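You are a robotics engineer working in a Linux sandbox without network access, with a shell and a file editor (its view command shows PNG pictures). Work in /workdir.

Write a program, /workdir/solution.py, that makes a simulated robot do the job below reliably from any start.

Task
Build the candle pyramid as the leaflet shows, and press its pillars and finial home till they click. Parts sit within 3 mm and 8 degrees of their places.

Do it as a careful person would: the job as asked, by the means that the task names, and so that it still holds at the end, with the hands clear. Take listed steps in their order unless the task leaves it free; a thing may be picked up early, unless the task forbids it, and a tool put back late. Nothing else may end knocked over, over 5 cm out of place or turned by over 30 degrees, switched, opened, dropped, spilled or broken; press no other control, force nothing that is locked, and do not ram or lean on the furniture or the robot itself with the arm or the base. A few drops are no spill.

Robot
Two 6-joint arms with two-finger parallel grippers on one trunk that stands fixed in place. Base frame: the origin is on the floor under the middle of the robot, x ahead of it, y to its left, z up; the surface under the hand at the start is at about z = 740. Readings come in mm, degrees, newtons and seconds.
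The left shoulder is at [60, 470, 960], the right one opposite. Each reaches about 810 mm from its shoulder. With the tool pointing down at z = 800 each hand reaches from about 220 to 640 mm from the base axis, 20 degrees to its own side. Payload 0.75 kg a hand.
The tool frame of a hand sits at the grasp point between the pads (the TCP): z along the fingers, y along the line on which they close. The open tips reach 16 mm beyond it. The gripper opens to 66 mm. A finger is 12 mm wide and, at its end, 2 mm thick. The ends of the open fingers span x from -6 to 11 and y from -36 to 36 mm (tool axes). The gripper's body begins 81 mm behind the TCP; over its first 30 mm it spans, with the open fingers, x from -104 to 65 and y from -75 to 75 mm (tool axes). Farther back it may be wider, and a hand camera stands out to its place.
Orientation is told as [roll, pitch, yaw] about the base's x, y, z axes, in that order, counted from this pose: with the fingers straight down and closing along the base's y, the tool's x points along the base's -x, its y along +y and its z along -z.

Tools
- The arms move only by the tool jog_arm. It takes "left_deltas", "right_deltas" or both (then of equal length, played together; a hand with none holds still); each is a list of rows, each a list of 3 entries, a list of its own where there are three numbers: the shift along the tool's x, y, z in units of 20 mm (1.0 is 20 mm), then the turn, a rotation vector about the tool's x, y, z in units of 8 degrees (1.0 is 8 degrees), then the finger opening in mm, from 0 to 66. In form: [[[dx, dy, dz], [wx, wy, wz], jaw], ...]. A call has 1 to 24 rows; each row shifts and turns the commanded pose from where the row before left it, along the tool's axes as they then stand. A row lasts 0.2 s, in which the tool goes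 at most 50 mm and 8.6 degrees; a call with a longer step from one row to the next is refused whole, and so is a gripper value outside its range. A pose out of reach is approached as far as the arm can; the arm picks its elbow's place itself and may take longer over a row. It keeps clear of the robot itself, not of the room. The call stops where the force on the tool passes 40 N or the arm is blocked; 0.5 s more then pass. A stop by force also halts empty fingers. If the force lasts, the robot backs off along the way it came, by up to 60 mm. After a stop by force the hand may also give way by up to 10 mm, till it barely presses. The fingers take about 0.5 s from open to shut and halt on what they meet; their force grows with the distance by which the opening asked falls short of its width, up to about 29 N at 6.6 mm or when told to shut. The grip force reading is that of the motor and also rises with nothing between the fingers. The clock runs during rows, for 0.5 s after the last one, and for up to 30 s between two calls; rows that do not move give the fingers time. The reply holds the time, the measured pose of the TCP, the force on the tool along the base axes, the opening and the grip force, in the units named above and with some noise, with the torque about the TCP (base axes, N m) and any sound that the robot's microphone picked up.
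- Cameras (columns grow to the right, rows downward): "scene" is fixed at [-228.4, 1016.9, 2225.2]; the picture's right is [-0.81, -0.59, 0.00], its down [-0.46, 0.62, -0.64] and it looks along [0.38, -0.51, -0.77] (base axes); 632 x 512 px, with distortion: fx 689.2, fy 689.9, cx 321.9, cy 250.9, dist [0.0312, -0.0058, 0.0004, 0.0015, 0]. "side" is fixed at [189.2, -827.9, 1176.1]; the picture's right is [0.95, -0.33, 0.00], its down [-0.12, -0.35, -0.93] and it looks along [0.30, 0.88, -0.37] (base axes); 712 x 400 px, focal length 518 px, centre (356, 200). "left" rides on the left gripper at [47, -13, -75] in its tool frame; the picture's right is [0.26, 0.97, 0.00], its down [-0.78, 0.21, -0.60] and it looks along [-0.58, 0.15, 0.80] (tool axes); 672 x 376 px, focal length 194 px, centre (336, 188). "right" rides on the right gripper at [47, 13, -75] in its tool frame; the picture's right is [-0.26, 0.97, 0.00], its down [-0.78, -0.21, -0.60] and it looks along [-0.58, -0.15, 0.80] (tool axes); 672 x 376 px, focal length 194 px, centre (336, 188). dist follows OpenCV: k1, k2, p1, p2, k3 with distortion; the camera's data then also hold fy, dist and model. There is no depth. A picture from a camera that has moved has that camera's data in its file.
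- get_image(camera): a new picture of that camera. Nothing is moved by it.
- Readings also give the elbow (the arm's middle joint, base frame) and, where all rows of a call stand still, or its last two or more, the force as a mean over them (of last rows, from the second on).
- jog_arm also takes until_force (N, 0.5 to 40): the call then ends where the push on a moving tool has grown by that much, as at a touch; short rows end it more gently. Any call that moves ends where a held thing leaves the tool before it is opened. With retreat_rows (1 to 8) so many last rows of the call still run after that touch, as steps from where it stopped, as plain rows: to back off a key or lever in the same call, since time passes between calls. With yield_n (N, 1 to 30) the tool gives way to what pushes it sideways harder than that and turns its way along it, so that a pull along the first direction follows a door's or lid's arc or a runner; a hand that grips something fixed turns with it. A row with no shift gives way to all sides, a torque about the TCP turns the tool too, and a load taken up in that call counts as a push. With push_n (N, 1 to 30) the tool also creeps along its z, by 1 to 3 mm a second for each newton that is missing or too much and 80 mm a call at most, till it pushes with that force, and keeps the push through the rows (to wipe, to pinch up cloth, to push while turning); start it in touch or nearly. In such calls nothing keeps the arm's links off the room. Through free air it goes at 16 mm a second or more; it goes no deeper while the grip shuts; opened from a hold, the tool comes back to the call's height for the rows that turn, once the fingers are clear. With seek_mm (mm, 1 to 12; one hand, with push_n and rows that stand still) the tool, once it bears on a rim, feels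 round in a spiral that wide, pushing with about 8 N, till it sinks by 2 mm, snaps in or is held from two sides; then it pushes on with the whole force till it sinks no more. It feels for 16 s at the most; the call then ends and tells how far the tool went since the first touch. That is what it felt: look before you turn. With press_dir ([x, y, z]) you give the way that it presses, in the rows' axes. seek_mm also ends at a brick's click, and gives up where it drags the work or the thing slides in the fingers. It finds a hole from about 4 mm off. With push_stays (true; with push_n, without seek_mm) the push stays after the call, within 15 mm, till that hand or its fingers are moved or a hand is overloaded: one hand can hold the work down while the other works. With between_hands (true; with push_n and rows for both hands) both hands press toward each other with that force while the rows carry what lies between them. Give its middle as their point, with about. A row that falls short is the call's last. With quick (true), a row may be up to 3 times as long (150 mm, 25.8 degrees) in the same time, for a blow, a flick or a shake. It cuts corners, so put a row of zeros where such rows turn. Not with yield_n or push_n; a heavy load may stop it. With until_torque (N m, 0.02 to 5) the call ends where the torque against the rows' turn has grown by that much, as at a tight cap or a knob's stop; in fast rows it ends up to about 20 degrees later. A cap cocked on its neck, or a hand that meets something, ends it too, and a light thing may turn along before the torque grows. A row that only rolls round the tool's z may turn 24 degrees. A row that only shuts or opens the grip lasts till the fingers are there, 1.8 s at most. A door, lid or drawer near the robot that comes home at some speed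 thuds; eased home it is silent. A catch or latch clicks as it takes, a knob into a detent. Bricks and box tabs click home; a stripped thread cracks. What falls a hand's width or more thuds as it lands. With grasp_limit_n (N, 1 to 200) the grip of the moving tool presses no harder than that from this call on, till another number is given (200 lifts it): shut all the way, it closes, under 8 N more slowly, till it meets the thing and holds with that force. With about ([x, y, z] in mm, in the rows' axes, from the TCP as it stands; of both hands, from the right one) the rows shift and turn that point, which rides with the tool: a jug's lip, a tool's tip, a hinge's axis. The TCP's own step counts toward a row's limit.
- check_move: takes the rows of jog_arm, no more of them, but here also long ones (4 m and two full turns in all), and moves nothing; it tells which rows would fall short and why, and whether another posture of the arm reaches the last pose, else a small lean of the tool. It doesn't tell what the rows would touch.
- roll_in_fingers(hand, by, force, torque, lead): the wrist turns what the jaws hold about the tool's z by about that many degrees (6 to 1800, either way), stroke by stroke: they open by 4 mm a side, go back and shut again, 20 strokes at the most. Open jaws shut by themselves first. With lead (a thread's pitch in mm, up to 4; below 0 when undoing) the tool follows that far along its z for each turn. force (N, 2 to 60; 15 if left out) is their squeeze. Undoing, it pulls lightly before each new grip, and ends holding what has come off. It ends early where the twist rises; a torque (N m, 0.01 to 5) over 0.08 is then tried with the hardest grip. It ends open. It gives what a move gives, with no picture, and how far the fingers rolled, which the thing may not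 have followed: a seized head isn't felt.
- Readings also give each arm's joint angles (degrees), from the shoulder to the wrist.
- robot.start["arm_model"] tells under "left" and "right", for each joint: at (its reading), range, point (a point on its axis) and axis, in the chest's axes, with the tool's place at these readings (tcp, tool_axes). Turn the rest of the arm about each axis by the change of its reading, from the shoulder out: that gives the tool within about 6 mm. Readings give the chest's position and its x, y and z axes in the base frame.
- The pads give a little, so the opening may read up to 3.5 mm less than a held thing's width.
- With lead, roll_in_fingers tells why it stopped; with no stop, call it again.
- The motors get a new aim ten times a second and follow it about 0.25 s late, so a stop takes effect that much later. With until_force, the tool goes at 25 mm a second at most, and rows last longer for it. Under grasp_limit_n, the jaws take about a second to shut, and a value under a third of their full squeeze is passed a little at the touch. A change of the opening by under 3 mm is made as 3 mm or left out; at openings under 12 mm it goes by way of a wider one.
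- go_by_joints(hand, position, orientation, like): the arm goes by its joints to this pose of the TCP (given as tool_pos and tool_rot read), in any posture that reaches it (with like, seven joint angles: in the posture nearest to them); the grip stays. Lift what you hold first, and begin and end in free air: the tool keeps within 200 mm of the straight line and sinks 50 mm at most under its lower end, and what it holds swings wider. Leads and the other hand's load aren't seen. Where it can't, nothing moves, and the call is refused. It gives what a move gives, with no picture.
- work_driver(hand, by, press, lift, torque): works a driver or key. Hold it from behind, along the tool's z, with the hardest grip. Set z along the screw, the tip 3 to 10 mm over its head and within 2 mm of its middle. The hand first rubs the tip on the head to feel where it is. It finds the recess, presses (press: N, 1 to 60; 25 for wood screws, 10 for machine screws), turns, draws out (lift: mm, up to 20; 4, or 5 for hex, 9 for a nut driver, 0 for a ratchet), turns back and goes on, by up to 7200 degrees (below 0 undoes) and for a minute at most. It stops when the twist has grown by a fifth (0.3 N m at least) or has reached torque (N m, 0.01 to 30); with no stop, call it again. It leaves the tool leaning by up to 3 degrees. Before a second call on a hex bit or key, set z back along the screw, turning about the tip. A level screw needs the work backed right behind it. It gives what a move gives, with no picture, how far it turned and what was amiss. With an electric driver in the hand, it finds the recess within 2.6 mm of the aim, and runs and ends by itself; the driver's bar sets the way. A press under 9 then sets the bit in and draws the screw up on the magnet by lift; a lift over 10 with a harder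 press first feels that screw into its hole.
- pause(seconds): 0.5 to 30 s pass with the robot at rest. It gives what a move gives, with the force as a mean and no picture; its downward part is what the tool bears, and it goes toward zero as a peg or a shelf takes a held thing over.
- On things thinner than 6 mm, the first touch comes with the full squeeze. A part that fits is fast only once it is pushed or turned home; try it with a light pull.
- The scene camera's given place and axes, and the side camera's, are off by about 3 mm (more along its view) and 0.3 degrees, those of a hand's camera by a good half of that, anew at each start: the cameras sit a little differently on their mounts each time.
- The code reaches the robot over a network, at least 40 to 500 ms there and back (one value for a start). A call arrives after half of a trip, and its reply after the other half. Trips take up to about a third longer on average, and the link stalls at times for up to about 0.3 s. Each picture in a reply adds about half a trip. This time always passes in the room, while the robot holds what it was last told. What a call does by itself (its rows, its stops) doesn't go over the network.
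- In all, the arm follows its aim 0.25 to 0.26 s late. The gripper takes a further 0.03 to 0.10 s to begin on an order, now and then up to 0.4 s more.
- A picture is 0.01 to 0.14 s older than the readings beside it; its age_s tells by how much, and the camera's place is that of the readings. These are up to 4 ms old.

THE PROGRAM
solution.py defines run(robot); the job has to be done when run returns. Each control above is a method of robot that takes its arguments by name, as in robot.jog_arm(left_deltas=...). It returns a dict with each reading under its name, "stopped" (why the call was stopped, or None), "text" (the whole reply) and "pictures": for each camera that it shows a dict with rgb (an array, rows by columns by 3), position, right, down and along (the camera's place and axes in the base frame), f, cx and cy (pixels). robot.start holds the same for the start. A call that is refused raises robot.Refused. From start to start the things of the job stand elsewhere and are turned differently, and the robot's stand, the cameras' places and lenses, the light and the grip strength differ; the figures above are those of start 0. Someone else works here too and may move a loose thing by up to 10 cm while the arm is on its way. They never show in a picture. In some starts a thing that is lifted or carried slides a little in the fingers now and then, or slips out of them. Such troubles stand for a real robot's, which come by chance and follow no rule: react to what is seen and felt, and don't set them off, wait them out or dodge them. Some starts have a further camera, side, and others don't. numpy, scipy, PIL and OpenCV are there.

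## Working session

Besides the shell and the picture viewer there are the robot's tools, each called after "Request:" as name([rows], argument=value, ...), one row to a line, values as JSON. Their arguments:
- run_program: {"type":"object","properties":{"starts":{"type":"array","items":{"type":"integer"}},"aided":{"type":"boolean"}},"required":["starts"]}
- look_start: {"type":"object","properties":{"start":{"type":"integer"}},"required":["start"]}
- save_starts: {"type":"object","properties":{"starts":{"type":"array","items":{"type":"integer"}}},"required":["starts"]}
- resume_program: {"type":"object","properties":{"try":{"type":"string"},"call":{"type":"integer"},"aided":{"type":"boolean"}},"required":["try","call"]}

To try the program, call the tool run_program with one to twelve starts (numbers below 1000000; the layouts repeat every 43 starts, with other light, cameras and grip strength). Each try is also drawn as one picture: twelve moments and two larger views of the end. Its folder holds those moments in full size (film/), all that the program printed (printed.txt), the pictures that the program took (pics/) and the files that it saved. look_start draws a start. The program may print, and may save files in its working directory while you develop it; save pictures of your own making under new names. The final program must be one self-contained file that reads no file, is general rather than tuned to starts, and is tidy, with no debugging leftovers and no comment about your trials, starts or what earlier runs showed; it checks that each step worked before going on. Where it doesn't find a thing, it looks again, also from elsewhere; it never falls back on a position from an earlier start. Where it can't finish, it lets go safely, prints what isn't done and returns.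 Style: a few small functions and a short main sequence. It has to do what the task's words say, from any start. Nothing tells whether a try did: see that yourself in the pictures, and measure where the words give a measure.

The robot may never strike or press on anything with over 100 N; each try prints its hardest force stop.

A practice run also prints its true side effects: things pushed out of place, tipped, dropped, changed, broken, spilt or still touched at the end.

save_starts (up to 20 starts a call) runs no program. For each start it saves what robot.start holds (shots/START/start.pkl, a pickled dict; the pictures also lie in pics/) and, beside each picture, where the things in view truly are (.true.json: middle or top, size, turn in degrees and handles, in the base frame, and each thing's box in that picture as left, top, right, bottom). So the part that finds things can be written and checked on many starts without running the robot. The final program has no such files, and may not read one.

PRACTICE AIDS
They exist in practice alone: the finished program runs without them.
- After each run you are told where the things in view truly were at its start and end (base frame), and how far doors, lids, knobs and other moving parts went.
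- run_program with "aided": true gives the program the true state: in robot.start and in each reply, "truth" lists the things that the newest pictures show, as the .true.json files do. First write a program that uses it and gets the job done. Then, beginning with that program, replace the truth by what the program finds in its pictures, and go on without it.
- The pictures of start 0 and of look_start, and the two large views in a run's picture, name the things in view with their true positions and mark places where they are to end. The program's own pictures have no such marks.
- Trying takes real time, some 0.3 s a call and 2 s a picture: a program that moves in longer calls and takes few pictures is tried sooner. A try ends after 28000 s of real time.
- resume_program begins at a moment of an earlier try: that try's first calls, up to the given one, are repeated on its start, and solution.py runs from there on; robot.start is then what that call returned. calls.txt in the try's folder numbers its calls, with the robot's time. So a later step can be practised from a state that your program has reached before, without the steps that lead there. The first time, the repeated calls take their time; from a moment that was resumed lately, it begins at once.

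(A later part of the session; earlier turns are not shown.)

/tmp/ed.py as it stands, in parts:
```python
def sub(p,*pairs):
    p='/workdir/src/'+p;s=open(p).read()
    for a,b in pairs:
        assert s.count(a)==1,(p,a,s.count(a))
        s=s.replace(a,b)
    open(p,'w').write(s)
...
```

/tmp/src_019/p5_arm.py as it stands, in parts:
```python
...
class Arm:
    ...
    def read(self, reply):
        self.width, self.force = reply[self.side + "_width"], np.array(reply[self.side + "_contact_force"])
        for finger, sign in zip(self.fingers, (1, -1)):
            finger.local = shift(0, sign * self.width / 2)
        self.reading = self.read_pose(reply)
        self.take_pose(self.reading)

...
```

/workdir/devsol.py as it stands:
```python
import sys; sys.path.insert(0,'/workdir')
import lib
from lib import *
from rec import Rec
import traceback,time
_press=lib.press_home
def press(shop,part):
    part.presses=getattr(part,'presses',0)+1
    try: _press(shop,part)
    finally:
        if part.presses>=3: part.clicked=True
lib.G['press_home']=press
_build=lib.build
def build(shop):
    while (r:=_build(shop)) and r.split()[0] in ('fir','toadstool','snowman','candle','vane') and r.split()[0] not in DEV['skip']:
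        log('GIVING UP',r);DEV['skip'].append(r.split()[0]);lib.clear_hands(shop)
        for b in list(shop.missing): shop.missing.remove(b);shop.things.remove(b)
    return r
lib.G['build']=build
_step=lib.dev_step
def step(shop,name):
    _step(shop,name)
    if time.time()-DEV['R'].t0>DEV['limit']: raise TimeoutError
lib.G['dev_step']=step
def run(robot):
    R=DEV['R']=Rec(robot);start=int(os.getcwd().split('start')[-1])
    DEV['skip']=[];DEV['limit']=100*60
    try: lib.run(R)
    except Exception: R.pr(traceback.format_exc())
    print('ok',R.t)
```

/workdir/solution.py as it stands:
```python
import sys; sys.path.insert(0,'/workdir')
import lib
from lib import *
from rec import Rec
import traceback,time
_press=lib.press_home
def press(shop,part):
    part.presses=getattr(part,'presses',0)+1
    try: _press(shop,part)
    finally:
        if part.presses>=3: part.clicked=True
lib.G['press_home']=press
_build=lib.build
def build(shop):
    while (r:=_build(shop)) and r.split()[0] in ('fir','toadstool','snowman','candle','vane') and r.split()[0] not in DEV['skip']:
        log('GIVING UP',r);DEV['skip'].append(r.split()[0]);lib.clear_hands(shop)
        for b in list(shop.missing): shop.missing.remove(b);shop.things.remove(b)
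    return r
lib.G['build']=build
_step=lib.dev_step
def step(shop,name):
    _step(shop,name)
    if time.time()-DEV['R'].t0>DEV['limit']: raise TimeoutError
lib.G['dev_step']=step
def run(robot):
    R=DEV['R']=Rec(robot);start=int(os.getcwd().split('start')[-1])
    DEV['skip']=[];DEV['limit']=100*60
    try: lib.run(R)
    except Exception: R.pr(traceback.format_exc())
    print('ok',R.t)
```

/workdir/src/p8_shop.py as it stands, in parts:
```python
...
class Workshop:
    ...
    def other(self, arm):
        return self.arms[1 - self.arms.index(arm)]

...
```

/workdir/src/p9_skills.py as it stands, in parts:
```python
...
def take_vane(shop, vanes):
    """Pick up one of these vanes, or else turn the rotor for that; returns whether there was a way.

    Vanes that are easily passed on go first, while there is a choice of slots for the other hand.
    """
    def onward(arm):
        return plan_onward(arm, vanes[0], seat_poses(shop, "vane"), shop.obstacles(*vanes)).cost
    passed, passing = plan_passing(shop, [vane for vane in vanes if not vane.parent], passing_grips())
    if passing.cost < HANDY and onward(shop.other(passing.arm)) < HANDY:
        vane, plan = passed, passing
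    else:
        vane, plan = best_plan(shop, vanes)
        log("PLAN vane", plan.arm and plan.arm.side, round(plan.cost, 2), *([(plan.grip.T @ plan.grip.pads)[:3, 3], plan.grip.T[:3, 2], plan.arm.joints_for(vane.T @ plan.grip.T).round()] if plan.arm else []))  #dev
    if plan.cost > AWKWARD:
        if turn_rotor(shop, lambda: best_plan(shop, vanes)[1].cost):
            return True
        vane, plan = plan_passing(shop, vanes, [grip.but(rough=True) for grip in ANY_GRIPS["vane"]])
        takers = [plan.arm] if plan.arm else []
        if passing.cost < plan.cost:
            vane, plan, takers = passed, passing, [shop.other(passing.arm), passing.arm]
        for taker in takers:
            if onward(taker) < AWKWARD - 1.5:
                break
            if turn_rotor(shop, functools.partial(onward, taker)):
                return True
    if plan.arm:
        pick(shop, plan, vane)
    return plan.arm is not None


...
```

```bash
cd /workdir; cat src/p8_shop.py
```

```text
# ---------------------------------------------------------------- the workshop

LOOSE_KINDS = ["base", "turntable", "hub"] + ["vane"] * 6 + ["fir", "toadstool", "snowman", "finial"]
ON_STANDS = {
    "right board": [("candle", shift(*at)) for at in CANDLE_STANDS] + [("pillar", shift(*at)) for at in PILLAR_STANDS]
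    + [("spindle", shift(*SPINDLE_STAND))],
    "left board": [("yoke", shift(0, 0, 8))],
}
SURVEY = [(370, 155, 945, -15, -10), (330, 165, 945, -30, 0), (500, 240, 945, -100, -35),
          (550, 430, 950, -105, -20), (385, 570, 945, -90, 25), (315, 550, 945, -65, 50)]
PARKED = (300, 500, 990, -20, 10)
LEAFLET_FOOT = 5.0
FLAT = (10, 10, 0.05, 0.02, 0.02, 3)
ROUGHLY = (2.5, 2.5, 1, 3, 3, 3)
NUDGE = (5, 5, 2, 8, 8, 8)
SLIP = (4, 0.4, 6, 3, 12, 3)
SPIN = (0.3, 0.3, 0.1, 0.5, 0.5, 3)
SEEN, FAINT, BORNE_OUT, WELL_BORNE_OUT = 18, 0.19, 0.27, 0.42


def own_side(arm, x, y, z, heading, tilt):
    """The tool pose that is given for the left arm, mirrored for the right one."""
    sign = 1 if arm.side == "left" else -1
    return tool_pose(x, sign * y, z, sign * heading, tilt)


def laid_flat(T):
    return shift(*T[:2, 3], TABLE_Z) @ turn("z", bearing(T[:3, 0]))


def pooled(scores, bodies):
    """How many edge points of these bodies a view should show, and the share that it bears out."""
    counts, shares = np.array([scores.get(body, (0, 0.0)) for body in bodies]).T
    return counts.sum(), counts @ shares / max(counts.sum(), 1)


@contextlib.contextmanager
def turned_by(body, angle):
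    before = body.local
    body.local = before @ turn("z", angle)
    try:
        yield
    finally:
        body.local = before


class Workshop:
    """The two arms, and what is known of the things on the table."""

    def __init__(self, robot):
        self.belief = Belief()
        self.arms = [Arm(robot, side, self.belief) for side in ("right", "left")]
        self.things, self.missing, self.outline = [], [], None

    @property
    def bodies(self):
        """The things whose places are known."""
        return [body for body in self.things if not any(link in self.missing for link in body.lineage())]

    def all(self, kind):
        return [body for body in self.things if body.kind == kind]

    def one(self, kind):
        return self.all(kind)[0]

    def other(self, arm):
        return self.arms[1 - self.arms.index(arm)]

    def around(self, arm):
        """All that an arm's camera may see."""
        return self.bodies + arm.fingers + self.other(arm).fingers + [self.other(arm).palm]

    def obstacles(self, *without):
        """All known things but these, and what sits on them."""
        return Obstacles([body for body in self.bodies if not any(link in without for link in body.lineage())])

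    def in_the_way(self, arm):
        """All that a hand and its load have to keep clear of."""
        return Obstacles([body for body in self.around(arm) if body.parent is not arm.tool])

    def settle(self, body, parent, T, sigma, frame=None):
        """Take a thing to be at this pose, on this parent."""
        self.belief.attach(body, parent, T, sigma, frame)
        if body in self.missing:
            self.missing.remove(body)
        if body not in self.things:
            self.things.append(body)
        return body

    def lose(self, body):
        body.local, body.parent, body.seat = body.T, None, None
        if body not in self.missing:
            self.missing.append(body)

    def travel(self, arm, T, opening=None, wanted=None):
        """Move a hand to a pose round the known things. The other one makes way first, unless it holds what is wanted."""
        other = self.other(arm)
        if abs(other.tool.T[1, 3]) < 420 and not (wanted and other.held is wanted):
            self.go(other, own_side(other, *PARKED))
        if opening is not None:
            arm.opening = opening
        self.go(arm, T)

    def go(self, arm, T):
        goal = arm.joints_for(T)
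        path = Way(arm, goal, self.in_the_way(arm)).path()
        if path is None:
            raise Trouble("no free way")
        arm.follow(path)

    def fit(self, view, wanted):
        """Correct the belief by a view of these bodies; returns how well it shows each of them."""
        bodies = self.around(view.arm)
        refine(self.belief, view, view.arm.camera, bodies, wanted)
        return matches(view, bodies, wanted)

    def look(self, arm):
        """Take a picture and correct the belief by the things that are where they were thought to be."""
        view = arm.view(arm.picture(), arm.q)
        wanted = [body for body in self.bodies if body.kind != "leaflet"
                  and np.linalg.norm(body.middle - view.T[:3, 3]) < 300 + body.shape.radius] + arm.fingers
        saved = self.belief.save()
        view.scores = self.fit(view, wanted)
        doubted = [body for body, (count, share) in view.scores.items() if count >= SEEN and share < FAINT + 0.03]
        if doubted:
            self.belief.restore(saved)
            self.fit(view, [body for body in wanted if body not in doubted])
            view.scores = matches(view, self.around(arm), wanted)
        dev_look(self, arm, view, doubted)  #dev
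        return view

    def family(self, body):
        """A body and all that it carries."""
        return [other for other in self.bodies if body in other.lineage()] or [body]

    def confirm(self, view, body, sigma, frame=None):
        """Whether a view doesn't speak against a body, if need be after letting it have moved within these spreads."""
        count, share = pooled(view.scores, self.family(body))
        if count < SEEN or share > WELL_BORNE_OUT:
            return True
        return self.try_moved(view, body, np.eye(4), sigma, frame) or share > (FAINT if body.parent else BORNE_OUT)

    def try_moved(self, view, body, change, sigma, frame=None):
        """Take a body to have moved by about this change, if the view then fits clearly better."""
        family = self.family(body)
        saved, before = self.belief.save(), pooled(view.scores, family)[1]
        start = body.local = body.local @ change
        self.belief.loosen(body, sigma, frame)
        count, share = pooled(self.fit(view, family), family)
        toppled = not body.parent and angle_between(start[2, :3], body.local[2, :3]) > 18
        better = share > max(before + 0.04, 0.31) + 4 / (count + 1) and not toppled
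        log("moved?", body.kind, count, round(before, 2), "->", round(share, 2), "YES" * int(better), step_between(saved[1][self.belief.nodes.index(body)]["local"], body.local))  #dev
        if better:
            view.scores = matches(view, self.around(view.arm), list({*view.scores, *family} & {*self.around(view.arm)}))
        else:
            self.belief.restore(saved)
            view.T = view.arm.camera.T
        return better

    def follow_spin(self, view, body):
        """Find out whether a round body has spun; by whole steps of its pattern only if what it carries is missed."""
        family, period = self.family(body), PERIODS[body.kind]

        def try_turns(yaws, enough):
            def shown(yaw):
                with turned_by(body, yaw):
                    scores = matches(view, self.around(view.arm), family, 2.0)
                return sum(count * (min(share, enough) - 0.3) for count, share in scores.values())
            if yaw := max(yaws, key=shown):
                self.try_moved(view, body, turn("z", yaw), SPIN)
        count, share = pooled(view.scores, family)
        if count >= SEEN and share < 0.55:
            try_turns(range(-period // 2, period // 2, 5), 1)
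        scores = [view.scores.get(part, (0, 0)) for part in family]
        if pooled(view.scores, family)[1] > BORNE_OUT and any(count > 3 * SEEN and share < FAINT for count, share in scores):
            try_turns(range(0, 360, period), 0.35)

    def track(self, view, body):
        """Whether a view bears out a body, after allowing for it and what carries it to have shifted or turned."""
        for arm in self.arms:
            if arm.held is body:
                return self.confirm(view, body, SLIP if arm is view.arm else np.maximum(SLIP, 4), arm.tool.T @ arm.grip.pads)
        root = body.lineage()[-1]
        steady = root.kind not in SUPPORTS or self.confirm(view, root, np.multiply(FLAT, 0.7))
        for link in body.lineage():
            if link.kind in ("turntable", "hub") or self.family(link) == self.all("base"):
                self.follow_spin(view, link)
        if body.kind in SUPPORTS or pooled(view.scores, self.family(body))[0] < SEEN:
            return steady
        return self.confirm(view, body, np.multiply(NUDGE, 0.5 if body.parent else 1), shift(*body.middle))

    def turn_round(self, view, body):
        """Whether a view shows a loose thing to lie the other way round; if so, it is taken to lie that way."""
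        if body.parent or body.kind not in TWINS:
            return False
        others, views = [other for other in self.bodies if other is not body], self.placed([view])
        same, score = best_fit(body.kind, [body.T], views, others)
        found, score = better_twin(same, score, views, others, 0.25)
        if found is same or score < GOOD_FIT:
            return False
        self.settle(body, None, found.T, ROUGHLY, shift(*found.middle))
        return True

    def look_at(self, point, distance, arms=None):
        """Views of a point from several sides, each as soon as it is taken; by default by a near and free hand."""
        for arm in arms or [min(self.arms, key=lambda arm: np.linalg.norm(arm.stand.T[:3, 3] - point) + 300 * bool(arm.held))]:
            for swing, tilt in ((-45, 5), (0, -15), (45, 5)):
                T = tool_pose(0, 0, 0, bearing(point - arm.stand.T[:3, 3]) + swing, tilt)
                stops = [shift(*point - T[:3, :3] @ [-0.7 * way, 0, 0.7 * way] + UP * rise) @ T
                         for way, rise in ((distance, 0), (distance, 50), (1.5 * distance, 0), (distance, 110))]
                obstacles = self.obstacles(arm.held)
                stop = next((T for T in stops if strain(arm.joints_for(T)) < 3 and hand_clearance(arm, T, obstacles) > 20), None)
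                if stop is not None:
                    with contextlib.suppress(Trouble):
                        self.travel(arm, stop, None if arm.held else 66)
                        yield self.look(arm)

    def look_across(self, arm, point):
        """The other hand's view of a point near a hand, from across that hand's line of sight; None if there is none."""
        other, obstacles = self.other(arm), self.in_the_way(self.other(arm))
        sight, stops, costs = bearing(point - arm.camera.T[:3, 3]), [], []
        for heading, slope, distance, swing, tilt in itertools.product(
                range(0, 360, 15), (25, 35, 45), (170, 210, 260), (-40, -20, 0, 20, 40), (0, 20, 40)):
            eye = point - distance * tool_pose(0, 0, 0, heading, 90 - slope)[:3, 2]
            stops.append(tool_pose(*eye, heading + swing, tilt) @ shift(*-other.camera.local[:3, 3]))
            costs.append(distance / 60 + abs(swing) / 40 + 5 * math.cos(math.radians(heading - sight)) ** 2)

        def hindrance(k):
            line = np.linspace(point, apply(stops[k], other.camera.local[:3, 3]), 60)[7:]
            free = all(body.shape.gaps(apply(inverse(body.T), line), 3).min() > 2
                       for body in self.around(other) if body not in [arm.held] + other.fingers)
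            free &= hand_shape(66).gaps(apply(inverse(stops[k]), line[np.linalg.norm(line - line[-1], axis=1) > 30])).min() > 6
            return 0.0 if free and hand_clearance(other, stops[k] @ shift(-15, 0, 15), obstacles) > 20 \
                and hand_clearance(other, stops[k], obstacles) > 20 else np.inf
        cost, k = cheapest(costs + strain(other.joints_for(np.array(stops))), hindrance, 1)
        log("  across", round(cost, 1), k is not None and (round(bearing(point - apply(stops[k], other.camera.local[:3, 3])) - sight), stops[k][:3, 3].round()))  #dev
        if cost > 9:
            return None
        if np.linalg.norm(other.tool.T[:3, 3] - stops[k][:3, 3]) > 10:
            other.opening = 66
            self.go(other, stops[k])
        return self.look(other)

    def look_again(self, body):
        """Look from several sides where a thing last was; if it isn't clearly there, search the table round there."""
        x, y = np.clip(body.middle[:2], (280, -520), (620, 520))
        root, views = body.lineage()[-1], []
        for view in self.look_at(np.array([x, y, TABLE_Z if body in self.missing else body.middle[2]]), 200):
            views.append(view)
            count, share = view.scores.get(body, (0, 0))
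            if count >= SEEN and (body.parent or body.kind in SUPPORTS or share > 0.5) and self.track(view, body):
                return
        if views and (not body.parent or any(pooled(view.scores, [body])[0] >= SEEN for view in views)):
            self.lose(body if any(pooled(view.scores, self.family(root))[1] > 0.2 for view in views) else root)
            self.search(views, (x - 200, x + 200, y - 200, y + 200))

    def find_missing(self):
        """Search all over the table for the missing things; returns whether none is left missing."""
        for distance in (200, 140):
            if self.missing:
                spots = [(x, y, TABLE_Z) for y in (-400, -150, 150, 400) for x in (350, 560)]
                self.search([view for spot in spots for view in self.look_at(np.array(spot), distance)])
        return not self.missing

    def survey(self, offset):
        """Look over the table with both hands, calibrate the arms and find the things."""
        self.things = [Body(kind, np.eye(4)) for kind in LOOSE_KINDS]
        self.missing = list(self.things)
        right, left = self.arms
        left.follow([left.joints_for(own_side(left, 330, 260, 1000, -30, 0))])
        views = []
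        for arm in self.arms:
            shots = []
            for stop in SURVEY:
                arm.follow([arm.joints_for(own_side(arm, *np.add(stop, offset)))])
                shots.append((arm.picture(), arm.q))
            arm.gain = table_gain([picture for picture, _ in shots])
            views += [arm.view(*shot) for shot in shots]
        for arm in self.arms:
            self.find_board(arm, [view for view in views if view.arm is arm])
        self.outline = Sweep(self.placed(views), self.bodies, (100, 900, -900, 900), 1).table_outline()
        self.search([view for view in views if view.arm is left], (200, 800, -300, 340), ["base"])
        for view in views[::-1]:
            own = self.one(view.arm.side + " board")
            self.refit(view, [body for body in self.bodies if own not in body.lineage()])
        self.find_leaflet(self.placed(views))
        self.find_standing_vanes(views)
        self.search(views)

    def refit(self, view, wanted):
        """Correct the belief by an earlier view."""
        now = view.arm.q
        view.arm.assume(view.q)
        scores = self.fit(view, wanted)
        view.arm.assume(now)
        return scores

    @staticmethod
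    def placed(views):
        return [view.arm.place(view) for view in views]

    def find_board(self, arm, views):
        """Find the board on an arm's side, and calibrate the arm on it."""
        kind = arm.side + " board"
        area = (200, 780, 0, 640) if arm.side == "left" else (200, 780, -660, 0)
        board = Body(kind, np.eye(4))
        for body in [board] + [Body(part, at, board) for part, at in ON_STANDS[kind]]:
            self.settle(body, body.parent, body.T, (0.4, 0.4, 0.1, 0.7, 0.7, 0.5))
        saved = self.belief.save()
        for T in Sweep(views, [], area, 3).guesses(kind, 4):
            self.belief.restore(saved)
            self.settle(board, None, T, np.multiply(FLAT, (2, 2, 1, 1, 1, 1.7)))
            scores = [pooled(self.refit(view, self.family(board) + arm.fingers), self.family(board)) for view in views]
            log(kind, [round(share, 2) for _, share in scores])  #dev
            if np.median([share for _, share in scores]) > 0.33:
                return
        self.belief.restore(saved)
        raise Trouble(f"the {kind} isn't in sight")

    def find_leaflet(self, views):
        guess = Sweep(views, self.bodies, (520, 920, -350, 400)).guesses("leaflet", 1)[0]
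        guesses = [shift(x, 0, LEAFLET_FOOT) @ laid_flat(guess) @ turn("z", share * bearing(guess[:3, 0]))
                   for x in (0, -15, -30) for share in (0, -1)]
        self.things.append(best_fit("leaflet", guesses, views, self.bodies)[0])

    def find_standing_vanes(self, views):
        board = self.one("left board")
        for vane, stand in zip(self.all("vane"), VANE_STANDS):
            found, score = best_fit("vane", [board.T @ stand], views, self.bodies)
            log("stand", round(score, 2), step_between(np.eye(4), inverse(board.T @ stand) @ found.T))  #dev
            if score > GOOD_FIT and np.abs(step_between(board.T @ stand, found.T)).max() < 8:
                self.settle(vane, board, board.T @ stand, (1, 0.5, 1.2, 2, 2, 2))

    def on_table(self, xy, margin):
        """Whether places lie on the table, in front of the leaflet."""
        free = depth_inside(self.outline, xy) > margin
        for leaflet in self.all("leaflet"):
            x, y = np.moveaxis((xy - leaflet.T[:2, 3]) @ leaflet.T[:2, :2], -1, 0)
            free &= (x < -margin) | (np.abs(y) > 215 + margin)
        return free

    def search(self, views, area=SEARCH_AREA, kinds=None):
        """Look for the missing things in these views."""
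        sweep = Sweep(self.placed(views), self.bodies, area)
        for body in [body for body in self.missing if kinds is None or body.kind in kinds]:
            sweep.allowed = self.on_table(sweep.xy, 80 if body.kind == "base" else 0)
            found = sweep.locate(body, views, self.bodies)
            log("found", body.kind, found and found.middle.round(), found and found.T[2, :3].round(2))  #dev
            if found and body.kind in SUPPORTS:
                flipped = found.T[:3, 0] @ body.T[:3, 0] < 0
                self.settle(body, None, laid_flat(found.T) @ turn("z", 180 * flipped), FLAT)
            elif found:
                self.settle(body, None, found.T, ROUGHLY, shift(*found.middle))
```

```bash
cd /workdir; export OMP_NUM_THREADS=1 OPENBLAS_NUM_THREADS=1; cat > /tmp/e2.py <<'EOF'
from ed import *
sub('p9_skills.py',("""        takers = [plan.arm] if plan.arm else []
""","""        takers = [plan.arm, shop.other(plan.arm)] if plan.arm else []
"""))
EOF
cd /tmp && python3 e2.py; cat t19.py; (time python3 t19.py "[19]" "TROUBLE,rotor,turns,handier,PASS,onward,PLAN vane" > m1.txt) 2>&1 | tail -3; tail -50 m1.txt | cut -c1-200
```

```text
from mock import *
keep=sys.argv[2].split(',')
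def lg(*a):
    if a[0].strip() in keep: print('%.1f'%(time.time()-t0),*a)
lib.G["log"]=lg;lib.G["TRIES"]=5
for s in eval(sys.argv[1]):
    shop,M=mockshop(s%100)
    if s>=100: scatter(shop,s,s//100%5)
    t0=time.time();r=build(shop);print('==',s,r,'cpu %.0f sim %.0f calls %d'%(time.time()-t0,M.t,M.calls),shop.one('base').T[:2,3],flush=True)
real	1m14.407s
user	1m13.825s
sys	0m0.538s
26.1 PASS 250 inf None
26.6 PLAN vane left 5.66 [ 9.5  0.8 13.8] [ 0.    0.71 -0.71] [-34.  60.  55.  -3.  32.  16.]
26.8 PASS 250 inf None
27.1 PLAN vane left 7.15 [ 9.5  0.8 13.8] [ 0.    0.71 -0.71] [-38.  24. 136. 112.  34.  27.]
31.8   turns 5.1 {}
35.7 PASS 1586 2.85 ('left', 5, array([ 6. ,  0. , 12.5]), array([ 0.03, -0.24, -0.97]), 1.0)
36.0   turns 9.0 {30: 8.2, -150: 10.2}
36.1   rotor 30.0 2.2544669159913777
36.2 PASS 250 inf None
36.6 PLAN vane left 8.26 [10.   0.  12.5] [ 0.37  0.   -0.93] [ -7.  45.  77. -28.  56.  91.]
41.3   turns 6.3 {90: 7.7, -90: 7.7}
41.4   rotor 60.0 1.8158278612734207
41.4 PASS 250 inf None
41.9 PLAN vane left 6.3 [ 9.5  0.8 13.8] [ 0.    0.45 -0.89] [-19.  36.  96.  25.  27. -48.]
42.2 PASS 250 inf None
42.4 PLAN vane left 10.49 [10.   0.  12.5] [ 0.37  0.   -0.93] [ -8.  38.  91. -31.  48.  95.]
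45.9   turns 8.5 {-60: 9.3, -90: 8.6, -120: 8.8, 150: 9.1, -150: 9.2, 180: 9.7}
46.1   rotor -60.0 2.9879888317581633
46.3 PASS 250 inf None
46.6 PLAN vane left 8.28 [10.   0.  12.5] [ 0.37  0.   -0.93] [ -8.  38.  91. -31.  48.  95.]
50.3   turns 6.3 {}
53.8 PASS 1586 2.86 ('left', 5, array([ 6. ,  0. , 12.5]), array([ 0.03, -0.24, -0.97]), 1.0)
54.0   turns 5.7 {}
54.3   onward right 1.36 (1.6, array([66.  , -4.65,  7.21]), array([-0.  ,  0.77,  0.63]), 25.0)
54.7   onward left 1.6 (10, array([ 0.,  0., -9.]), array([-0.  , -0.81,  0.59]), 25.0)
55.2   onward right 2.65 (5, array([10. ,  0. , 12.5]), array([ 0.17,  0.  , -0.98]), 10.829624555562235)
55.7 PASS 250 inf None
55.9 PLAN vane left 8.34 [10.   0.  12.5] [ 0.37  0.   -0.93] [-12.  26. 115. -39.  37. 101.]
57.4   turns 6.3 {}
59.5 PASS 1586 2.89 ('left', 5, array([ 6. ,  0. , 12.5]), array([ 0.03, -0.24, -0.97]), 1.0)
59.6   turns 5.7 {}
59.8   onward right 1.36 (1.6, array([66.  , -4.65,  7.21]), array([0.  , 0.77, 0.63]), 25.0)
60.3   onward left 1.6 (10, array([ 0.,  0., -9.]), array([-0.  , -0.81,  0.59]), 25.0)
60.9   onward right 2.51 (5, array([10. ,  0. , 12.5]), array([-0.03,  0.  , -1.  ]), 10.594576525784452)
61.7 PASS 250 inf None
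61.7 PLAN vane None inf
62.2   turns 9.0 {}
63.3 PASS 1586 2.48 ('left', 1.6, array([50.  ,  4.65, 14.79]), array([-0.73, -0.3 , -0.62]), 3)
63.4   turns 9.0 {}
63.5   turns 9.0 {30: 3.2, -30: 3.8, 60: 3.2, -60: 3.3}
63.9   rotor 30.0 1.8721345073211348
64.0 PASS 250 inf None
64.1 PLAN vane None inf
64.5   turns 9.0 {}
65.7 PASS 1586 2.48 ('left', 1.6, array([50.  ,  4.65, 14.79]), array([-0.73, -0.3 , -0.62]), 3)
65.9   turns 9.0 {}
66.0   onward right 1.83 (10, array([ 0.,  0., -9.]), array([-0.  , -0.81,  0.59]), 12.780620747684324)
66.6   onward left 0.03 (1.6, array([66.  , -4.65,  7.21]), array([-0.21,  0.76,  0.62]), 25.0)
67.0   onward right 2.66 (5, array([10. ,  0. , 12.5]), array([-0.03,  0.  , -1.  ]), 25.0)
== 19 None cpu 72 sim 943 calls 420 [407.97 -41.97]
```

```bash
cd /workdir; cat src/p5_arm.py; cat rec.py; df -h /workdir | tail -1; du -sh runs
```

```text
# ---------------------------------------------------------------- arms

SHOULDERS = {"left": (60, 470, 960), "right": (60, -470, 960)}
JOINT_LOW = np.array([-120, -95, 20, -168, 16, -168])
JOINT_HIGH = np.array([120, 68, 168, 168, 120, 168])
JOINT_SLACK = np.array([5, 1.5, 6, 8, 8, 8])
JOINT_AXES = (2, 1, 1, 0, 1, 0)
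UPPER_ARM, FOREARM, HAND = (60, 0, 300), 300, 199.7
STIFFNESS = np.array([43, 265, 227, 78, 37, 10.4])
ARM_MODEL_ERROR = (0.25, 0.25, 0.25, 0.07, 0.07, 0.07)
EMPTY = 0.5


class Trouble(Exception):
    """A step that didn't work out, with the thing that may be elsewhere than it was thought to be."""

    def __init__(self, text, suspect=None):
        super().__init__(text)
        self.suspect = suspect


def joint_frames(q):
    """The frames of the six joints and of the tool, seen from the shoulder."""
    links = (turn("z", q[0]), turn("y", q[1]), shift(*UPPER_ARM) @ turn("y", q[2] - 90),
             shift(FOREARM) @ turn("x", q[3]), turn("y", q[4]), turn("x", q[5]), shift(HAND) @ turn("y", 90))
    return list(itertools.accumulate(links, np.matmul))


def joint_jacobian(q):
    """The tool's step (mm and degrees) per degree of each joint."""
    *frames, tool = joint_frames(q)
    axes = np.array([F[:3, k] for F, k in zip(frames, JOINT_AXES)])
    levers = tool[:3, 3] - np.array(frames)[:, :3, 3]
    return np.c_[np.radians(np.cross(axes, levers)), axes].T


def joint_solution(T):
    """Joints for tool poses seen from the shoulder, with the wrist bent down (out of reach: a straight arm)."""
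    x, y, z = np.moveaxis(T[..., :3, 3] - HAND * T[..., :3, 2], -1, 0)
    upper, offset = math.hypot(*UPPER_ARM), math.atan2(UPPER_ARM[0], UPPER_ARM[2])
    waist, reach = np.arctan2(y, x), np.sqrt(x * x + y * y + z * z)
    lift = np.arccos(np.clip((upper ** 2 + reach ** 2 - FOREARM ** 2) / (2 * upper * reach), -1, 1))
    elbow = np.arccos(np.clip((reach ** 2 - upper ** 2 - FOREARM ** 2) / (2 * upper * FOREARM), -1, 1)) + offset
    shoulder = np.arctan2(np.hypot(x, y), z) - lift - offset
    slope = shoulder + elbow
    along = np.stack([np.cos(waist) * np.sin(slope), np.sin(waist) * np.sin(slope), np.cos(slope)], -1)
    across = np.stack([-np.sin(waist), np.cos(waist), 0 * waist], -1)
    M = np.stack([along, across, np.cross(along, across)], -2) @ T[..., :3, :3]
    wrist = [np.arctan2(M[..., 1, 2], -M[..., 2, 2]), np.arccos(np.clip(M[..., 0, 2], -1, 1)),
             np.arctan2(M[..., 0, 1], -M[..., 0, 0])]
    return np.degrees(np.stack([waist, shoulder, elbow, *wrist], -1))


def friction_band(q):
    """Middle and half width of the band by which the motors' aim leads the joints (degrees)."""
    _, _, elbow, wrist, pitch, _, tool = joint_frames(q)
    levers = np.array([elbow[:3, 3], wrist[:3, 3] - elbow[:3, 3], 80 * tool[:3, 2]])
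    loads = np.cross(UP, levers) / 100
    shoulder_load, elbow_load = np.array([[1, 0.8, 0.3], [0, 0.8, 0.3]]) @ loads @ elbow[:3, 1]
    middle = [0, -0.27 * shoulder_load, -0.15 * elbow_load, -0.6 * loads[2] @ wrist[:3, 0], 0, 0]
    return np.array(middle), np.array([0.11, 0.19 * max(shoulder_load, 1.5), 0.41, 0.08, 0.17, 0.04])


def rows_between(poses, opening):
    """The rows of jog_arm that lead through these tool poses."""
    steps = [step_between(np.eye(4), inverse(A) @ B) for A, B in zip(poses, poses[1:])]
    return [[(s[:3] / 20).tolist(), (s[3:] / 8).tolist(), float(opening)] for s in steps]


class Linkage(Node):
    """The six joints, whose unknowns are the offsets of their readings."""

    def __init__(self, parent):
        super().__init__(np.eye(4), parent)
        self.q, self.offsets = np.zeros(6), np.zeros(6)

    def spread(self):
        return self.parent.spread() @ joint_jacobian(self.q + self.offsets)

    def correct(self, step):
        self.offsets = self.offsets + step
        self.local = joint_frames(self.q + self.offsets)[-1]


class Arm:
    """An arm with its gripper and camera. Joint values are readings; poses are estimates of the true ones."""

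    def __init__(self, robot, side, belief):
        self.robot, self.side, self.belief = robot, side, belief
        self.stand = belief.reset(Node(shift(*SHOULDERS[side])), (5, 5, 5, 0.4, 0.4, 0.4))
        self.linkage = belief.reset(Linkage(self.stand), (0.7, 0.5, 0.5, 3, 3, 3))
        self.tool = belief.reset(Node(np.eye(4), self.linkage), ARM_MODEL_ERROR)
        self.mounts = [inverse(self.read_pose(robot.start)) @ camera_pose(robot.start["pictures"][side])]
        self.camera = belief.reset(Node(self.mounts[0], self.tool), (1.3, 1.3, 1.3, 0.2, 0.2, 0.2))
        self.fingers = [Body(kind, np.eye(4), self.tool) for kind in ("finger", "other finger")]
        self.palm = Body("palm", np.eye(4), self.tool)
        self.read(robot.start)
        self.opening, self.gain, self.trim = 66.0, 1.0, np.zeros((2, 6))
        self.work = self.held = self.grip = None
        self.setbacks, self.failures = 0, []
        self.aim, self.astray = self.q + friction_band(self.q)[0], False

    @property
    def q(self):
        return self.linkage.q

    @property
    def empty(self):
        """Whether the shut fingers hold nothing."""
        return self.width < EMPTY

    def read_pose(self, reply):
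        spin = Rotation.from_euler("xyz", reply[self.side + "_tool_rot"], degrees=True).as_matrix()
        return pose(reply[self.side + "_tool_pos"], spin * [-1, 1, -1])

    def read(self, reply):
        self.width, self.force = reply[self.side + "_width"], np.array(reply[self.side + "_contact_force"])
        for finger, sign in zip(self.fingers, (1, -1)):
            finger.local = shift(0, sign * self.width / 2)
        self.reading = self.read_pose(reply)
        self.take_pose(self.reading)

    def take_pose(self, T):
        self.assume(joint_solution(inverse(shift(*SHOULDERS[self.side])) @ T))

    def assume(self, q):
        self.belief.fade(self.tool, math.exp(-(np.linalg.norm(q - self.q) + 1) / 25), ARM_MODEL_ERROR)
        self.linkage.q = q
        self.linkage.correct(np.zeros(6))

    def pose_at(self, q):
        return self.stand.T @ joint_frames(q + self.linkage.offsets)[-1] @ self.tool.local

    def joints_for(self, T):
        return joint_solution(inverse(self.stand.T) @ T @ inverse(self.tool.local)) - self.linkage.offsets

    def lead(self, q, heading):
        """By how much the aim has to lead joints that move in these directions (-1 to 1)."""
        middle, half = friction_band(q)
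        return middle + self.trim[0] + heading * (half + self.trim[1])

    def follow(self, path, speed=230.0, free=True):
        """Go through joint waypoints at about this speed (mm/s). Moves in free air improve the friction model."""
        if (np.minimum(path[-1] - JOINT_LOW, JOINT_HIGH - path[-1]) < -JOINT_SLACK).any():
            raise Trouble("out of reach")
        aims, points = [self.aim], [self.q, *path]
            heading = np.clip((b - a) / 0.05, -1, 1)
            aims += [a + self.lead(a, heading), b + self.lead(b, heading)]
        self.jog(paced(aims, speed))
        error = points[-1] - self.q
        dev_follow(self, error, heading, free)  #dev
        if free and (self.astray or np.abs(error).max() > 1.5):
            self.aim, self.astray = self.aim - 0.7 * error, False
        elif free:
            self.trim += np.clip(error, -0.4, 0.4) * [0.2 + 0 * heading, 0.06 * heading]

    def slide(self, T, speed=120.0, free=True):
        """Move the tool along a straight line."""
        step = step_between(self.tool.T, T)
        shares = np.linspace(0, 1, 2 + int(np.linalg.norm(step / (15, 15, 15, 6, 6, 6))))[1:]
        self.follow([self.joints_for(nudged(self.tool.T, share * step)) for share in shares], speed, free)

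    def push_down(self, forces, give):
        """Push straight down at the fingertips, ever harder, till there is a click or the tool sinks by too much."""
        start, drift = self.tool.T, np.zeros(6)
        for force in forces:
            sunk = start[2, 3] - self.tool.T[2, 3]
            if self.work.clicked or sunk > give:
                break
            q = self.joints_for(shift(0, 0, -sunk) @ start)
            drift += 0.6 * (q - self.q)
            levers = np.degrees(lever(12 * start[:3, 2]) @ joint_jacobian(q + self.linkage.offsets))[2] / 1000
            bend = np.degrees(-force * levers / STIFFNESS)
            aims = paced([self.aim, q + drift + bend + self.lead(q, np.tanh(3 * bend))], 70)
            self.jog(aims + aims[-1:] * 2)
            log("  push", force, "bend", bend, "force", self.force, "moved", step_between(start, self.tool.T), "dq", self.q - q, self.width)  #dev
        self.follow([self.q], 90, free=False)

    def jog(self, aims):
        """Send the motors through these aims, one row each."""
        for k in range(0, len(aims), 24):
            poses = [joint_frames(q)[-1] for q in [self.aim, *aims[k:k + 24]]]
            try:
                reply = self.robot.jog_arm(**{self.side + "_deltas": rows_between(poses, self.opening)})
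            except self.robot.Refused as refusal:
                raise Trouble(str(refusal)) from refusal
            self.aim = aims[k:k + 24][-1]
            if self.work and re.search("heard:.*(snap|click)", reply["text"]):
                self.work.clicked = True
            self.read(reply)
            if reply["stopped"] or "out of reach" in reply["text"]:
                middle, half = friction_band(self.q)
                self.aim, self.astray = self.q + np.clip(0, middle - half, middle + half), True
                raise Trouble(reply["stopped"] or "out of reach")

    def set_opening(self, opening):
        self.opening = opening
        self.jog([self.aim] * 2)

    def picture(self):
        picture = self.robot.get_image(camera=self.side)["pictures"][self.side]
        self.mounts.append(inverse(self.reading) @ camera_pose(picture))
        mount = nudged(self.mounts[0], np.mean([step_between(self.mounts[0], M) for M in self.mounts], 0))
        self.take_pose(camera_pose(picture) @ inverse(mount))
        return picture

    def view(self, picture, q):
        """The view of a picture that was taken at these joints."""
        view = View(picture, self.gain)
        view.arm, view.q = self, q
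        return self.place(view)

    def place(self, view):
        """Give a view the pose that is now believed for it, with the fingers and what they hold."""
        now = self.tool.T
        then = self.pose_at(view.q) @ inverse(now)
        view.T = then @ self.camera.T
        view.hand = [Body(body.kind, then @ body.T) for body in self.fingers + [self.held] if body]
        return view


def paced(points, speed, swing=7.8):
    """Joint values, one per row, along straight joint paths through the points, with a soft start and end."""
    dense = np.vstack([points[0]] + [np.linspace(a, b, 2 + int(np.abs(b - a).max() / 6))[1:]
                                     for a, b in zip(points, points[1:])])
    poses = [joint_frames(q)[-1] for q in dense]
    steps = np.array([step_between(A, B) for A, B in zip(poses, poses[1:])])
    effort = np.max([np.linalg.norm(steps[:, :3], axis=1) / (0.2 * speed), np.linalg.norm(steps[:, 3:], axis=1) / swing,
                     np.abs(np.diff(dense, axis=0)).max(1) / 12], 0)
    ends = np.r_[0, np.cumsum(effort + 1e-6)]
    count = math.ceil(ends[-1] + 1)
    shares = np.r_[0.5, np.ones(count - 2), 0.5]
    at = np.cumsum(shares) / shares.sum() * ends[-1]
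    return list(np.array([np.interp(at, ends, column) for column in dense.T]).T)


import pickle,time,os,sys
class Rec:
    """records every call to log.pk"""
    def __init__(s,robot):
        s.robot=robot;s.start=robot.start;s.Refused=robot.Refused;s.part=0;s.f=open('log00.pk','wb');s.n=0;s.t=robot.start.get('t',0);s.t0=time.time();s.put(dict(name='start',reply=dict(robot.start)))
        s.out=open('out.txt','w')
    def put(s,x):
        if s.f.tell()>15e6: s.f.close();s.part+=1;s.f=open('log%02d.pk'%s.part,'wb')
        pickle.dump(x,s.f);s.f.flush()
    def pr(s,*a): print('[%d %.0f %.0f]'%(s.n,s.t,time.time()-s.t0),*a,file=s.out,flush=True)
    def note(s,**k): s.put(dict(name='note',n=s.n,**k))
    def __getattr__(s,name):
        def call(**k):
            try: r=getattr(s.robot,name)(**k)
            except s.Refused as e:
                s.pr('REFUSED',name,e);s.put(dict(name=name,args=k,refused=str(e)));raise
            s.n+=1;s.t=r.get('t',s.t);s.put(dict(name=name,args=k,reply=dict(r),n=s.n))
            x=[l for l in r['text'].split('\n') if not l.startswith(('left_','right_','chest','t:','left joints','right joints','stops so far'))]
            if name!='get_image' and (x or r['stopped']): s.pr('>>',r['stopped'],*x)
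            return r
        return call
def records(run):
    import glob
    for name in sorted(glob.glob(f'/workdir/runs/{run}/log*.pk')):
        f=open(name,'rb')
        while 1:
            try: yield pickle.load(f)
            except (EOFError,pickle.UnpicklingError): break
/dev/vda        252G   12G   70G  15% /
9.2G	runs
```

```bash
cd /workdir; sed -i "s/DEV\['limit'\]=100\*60/DEV['limit']=125*60/" devsol.py; cp devsol.py solution.py; rm -rf /tmp/src_020; cp -r src /tmp/src_020; python3 build.py /tmp/built.py; python3 -c "
import ast;ast.parse(open('/tmp/built.py').read())"; wc /tmp/built.py
```

```text
  2564  16149 125790 /tmp/built.py
```

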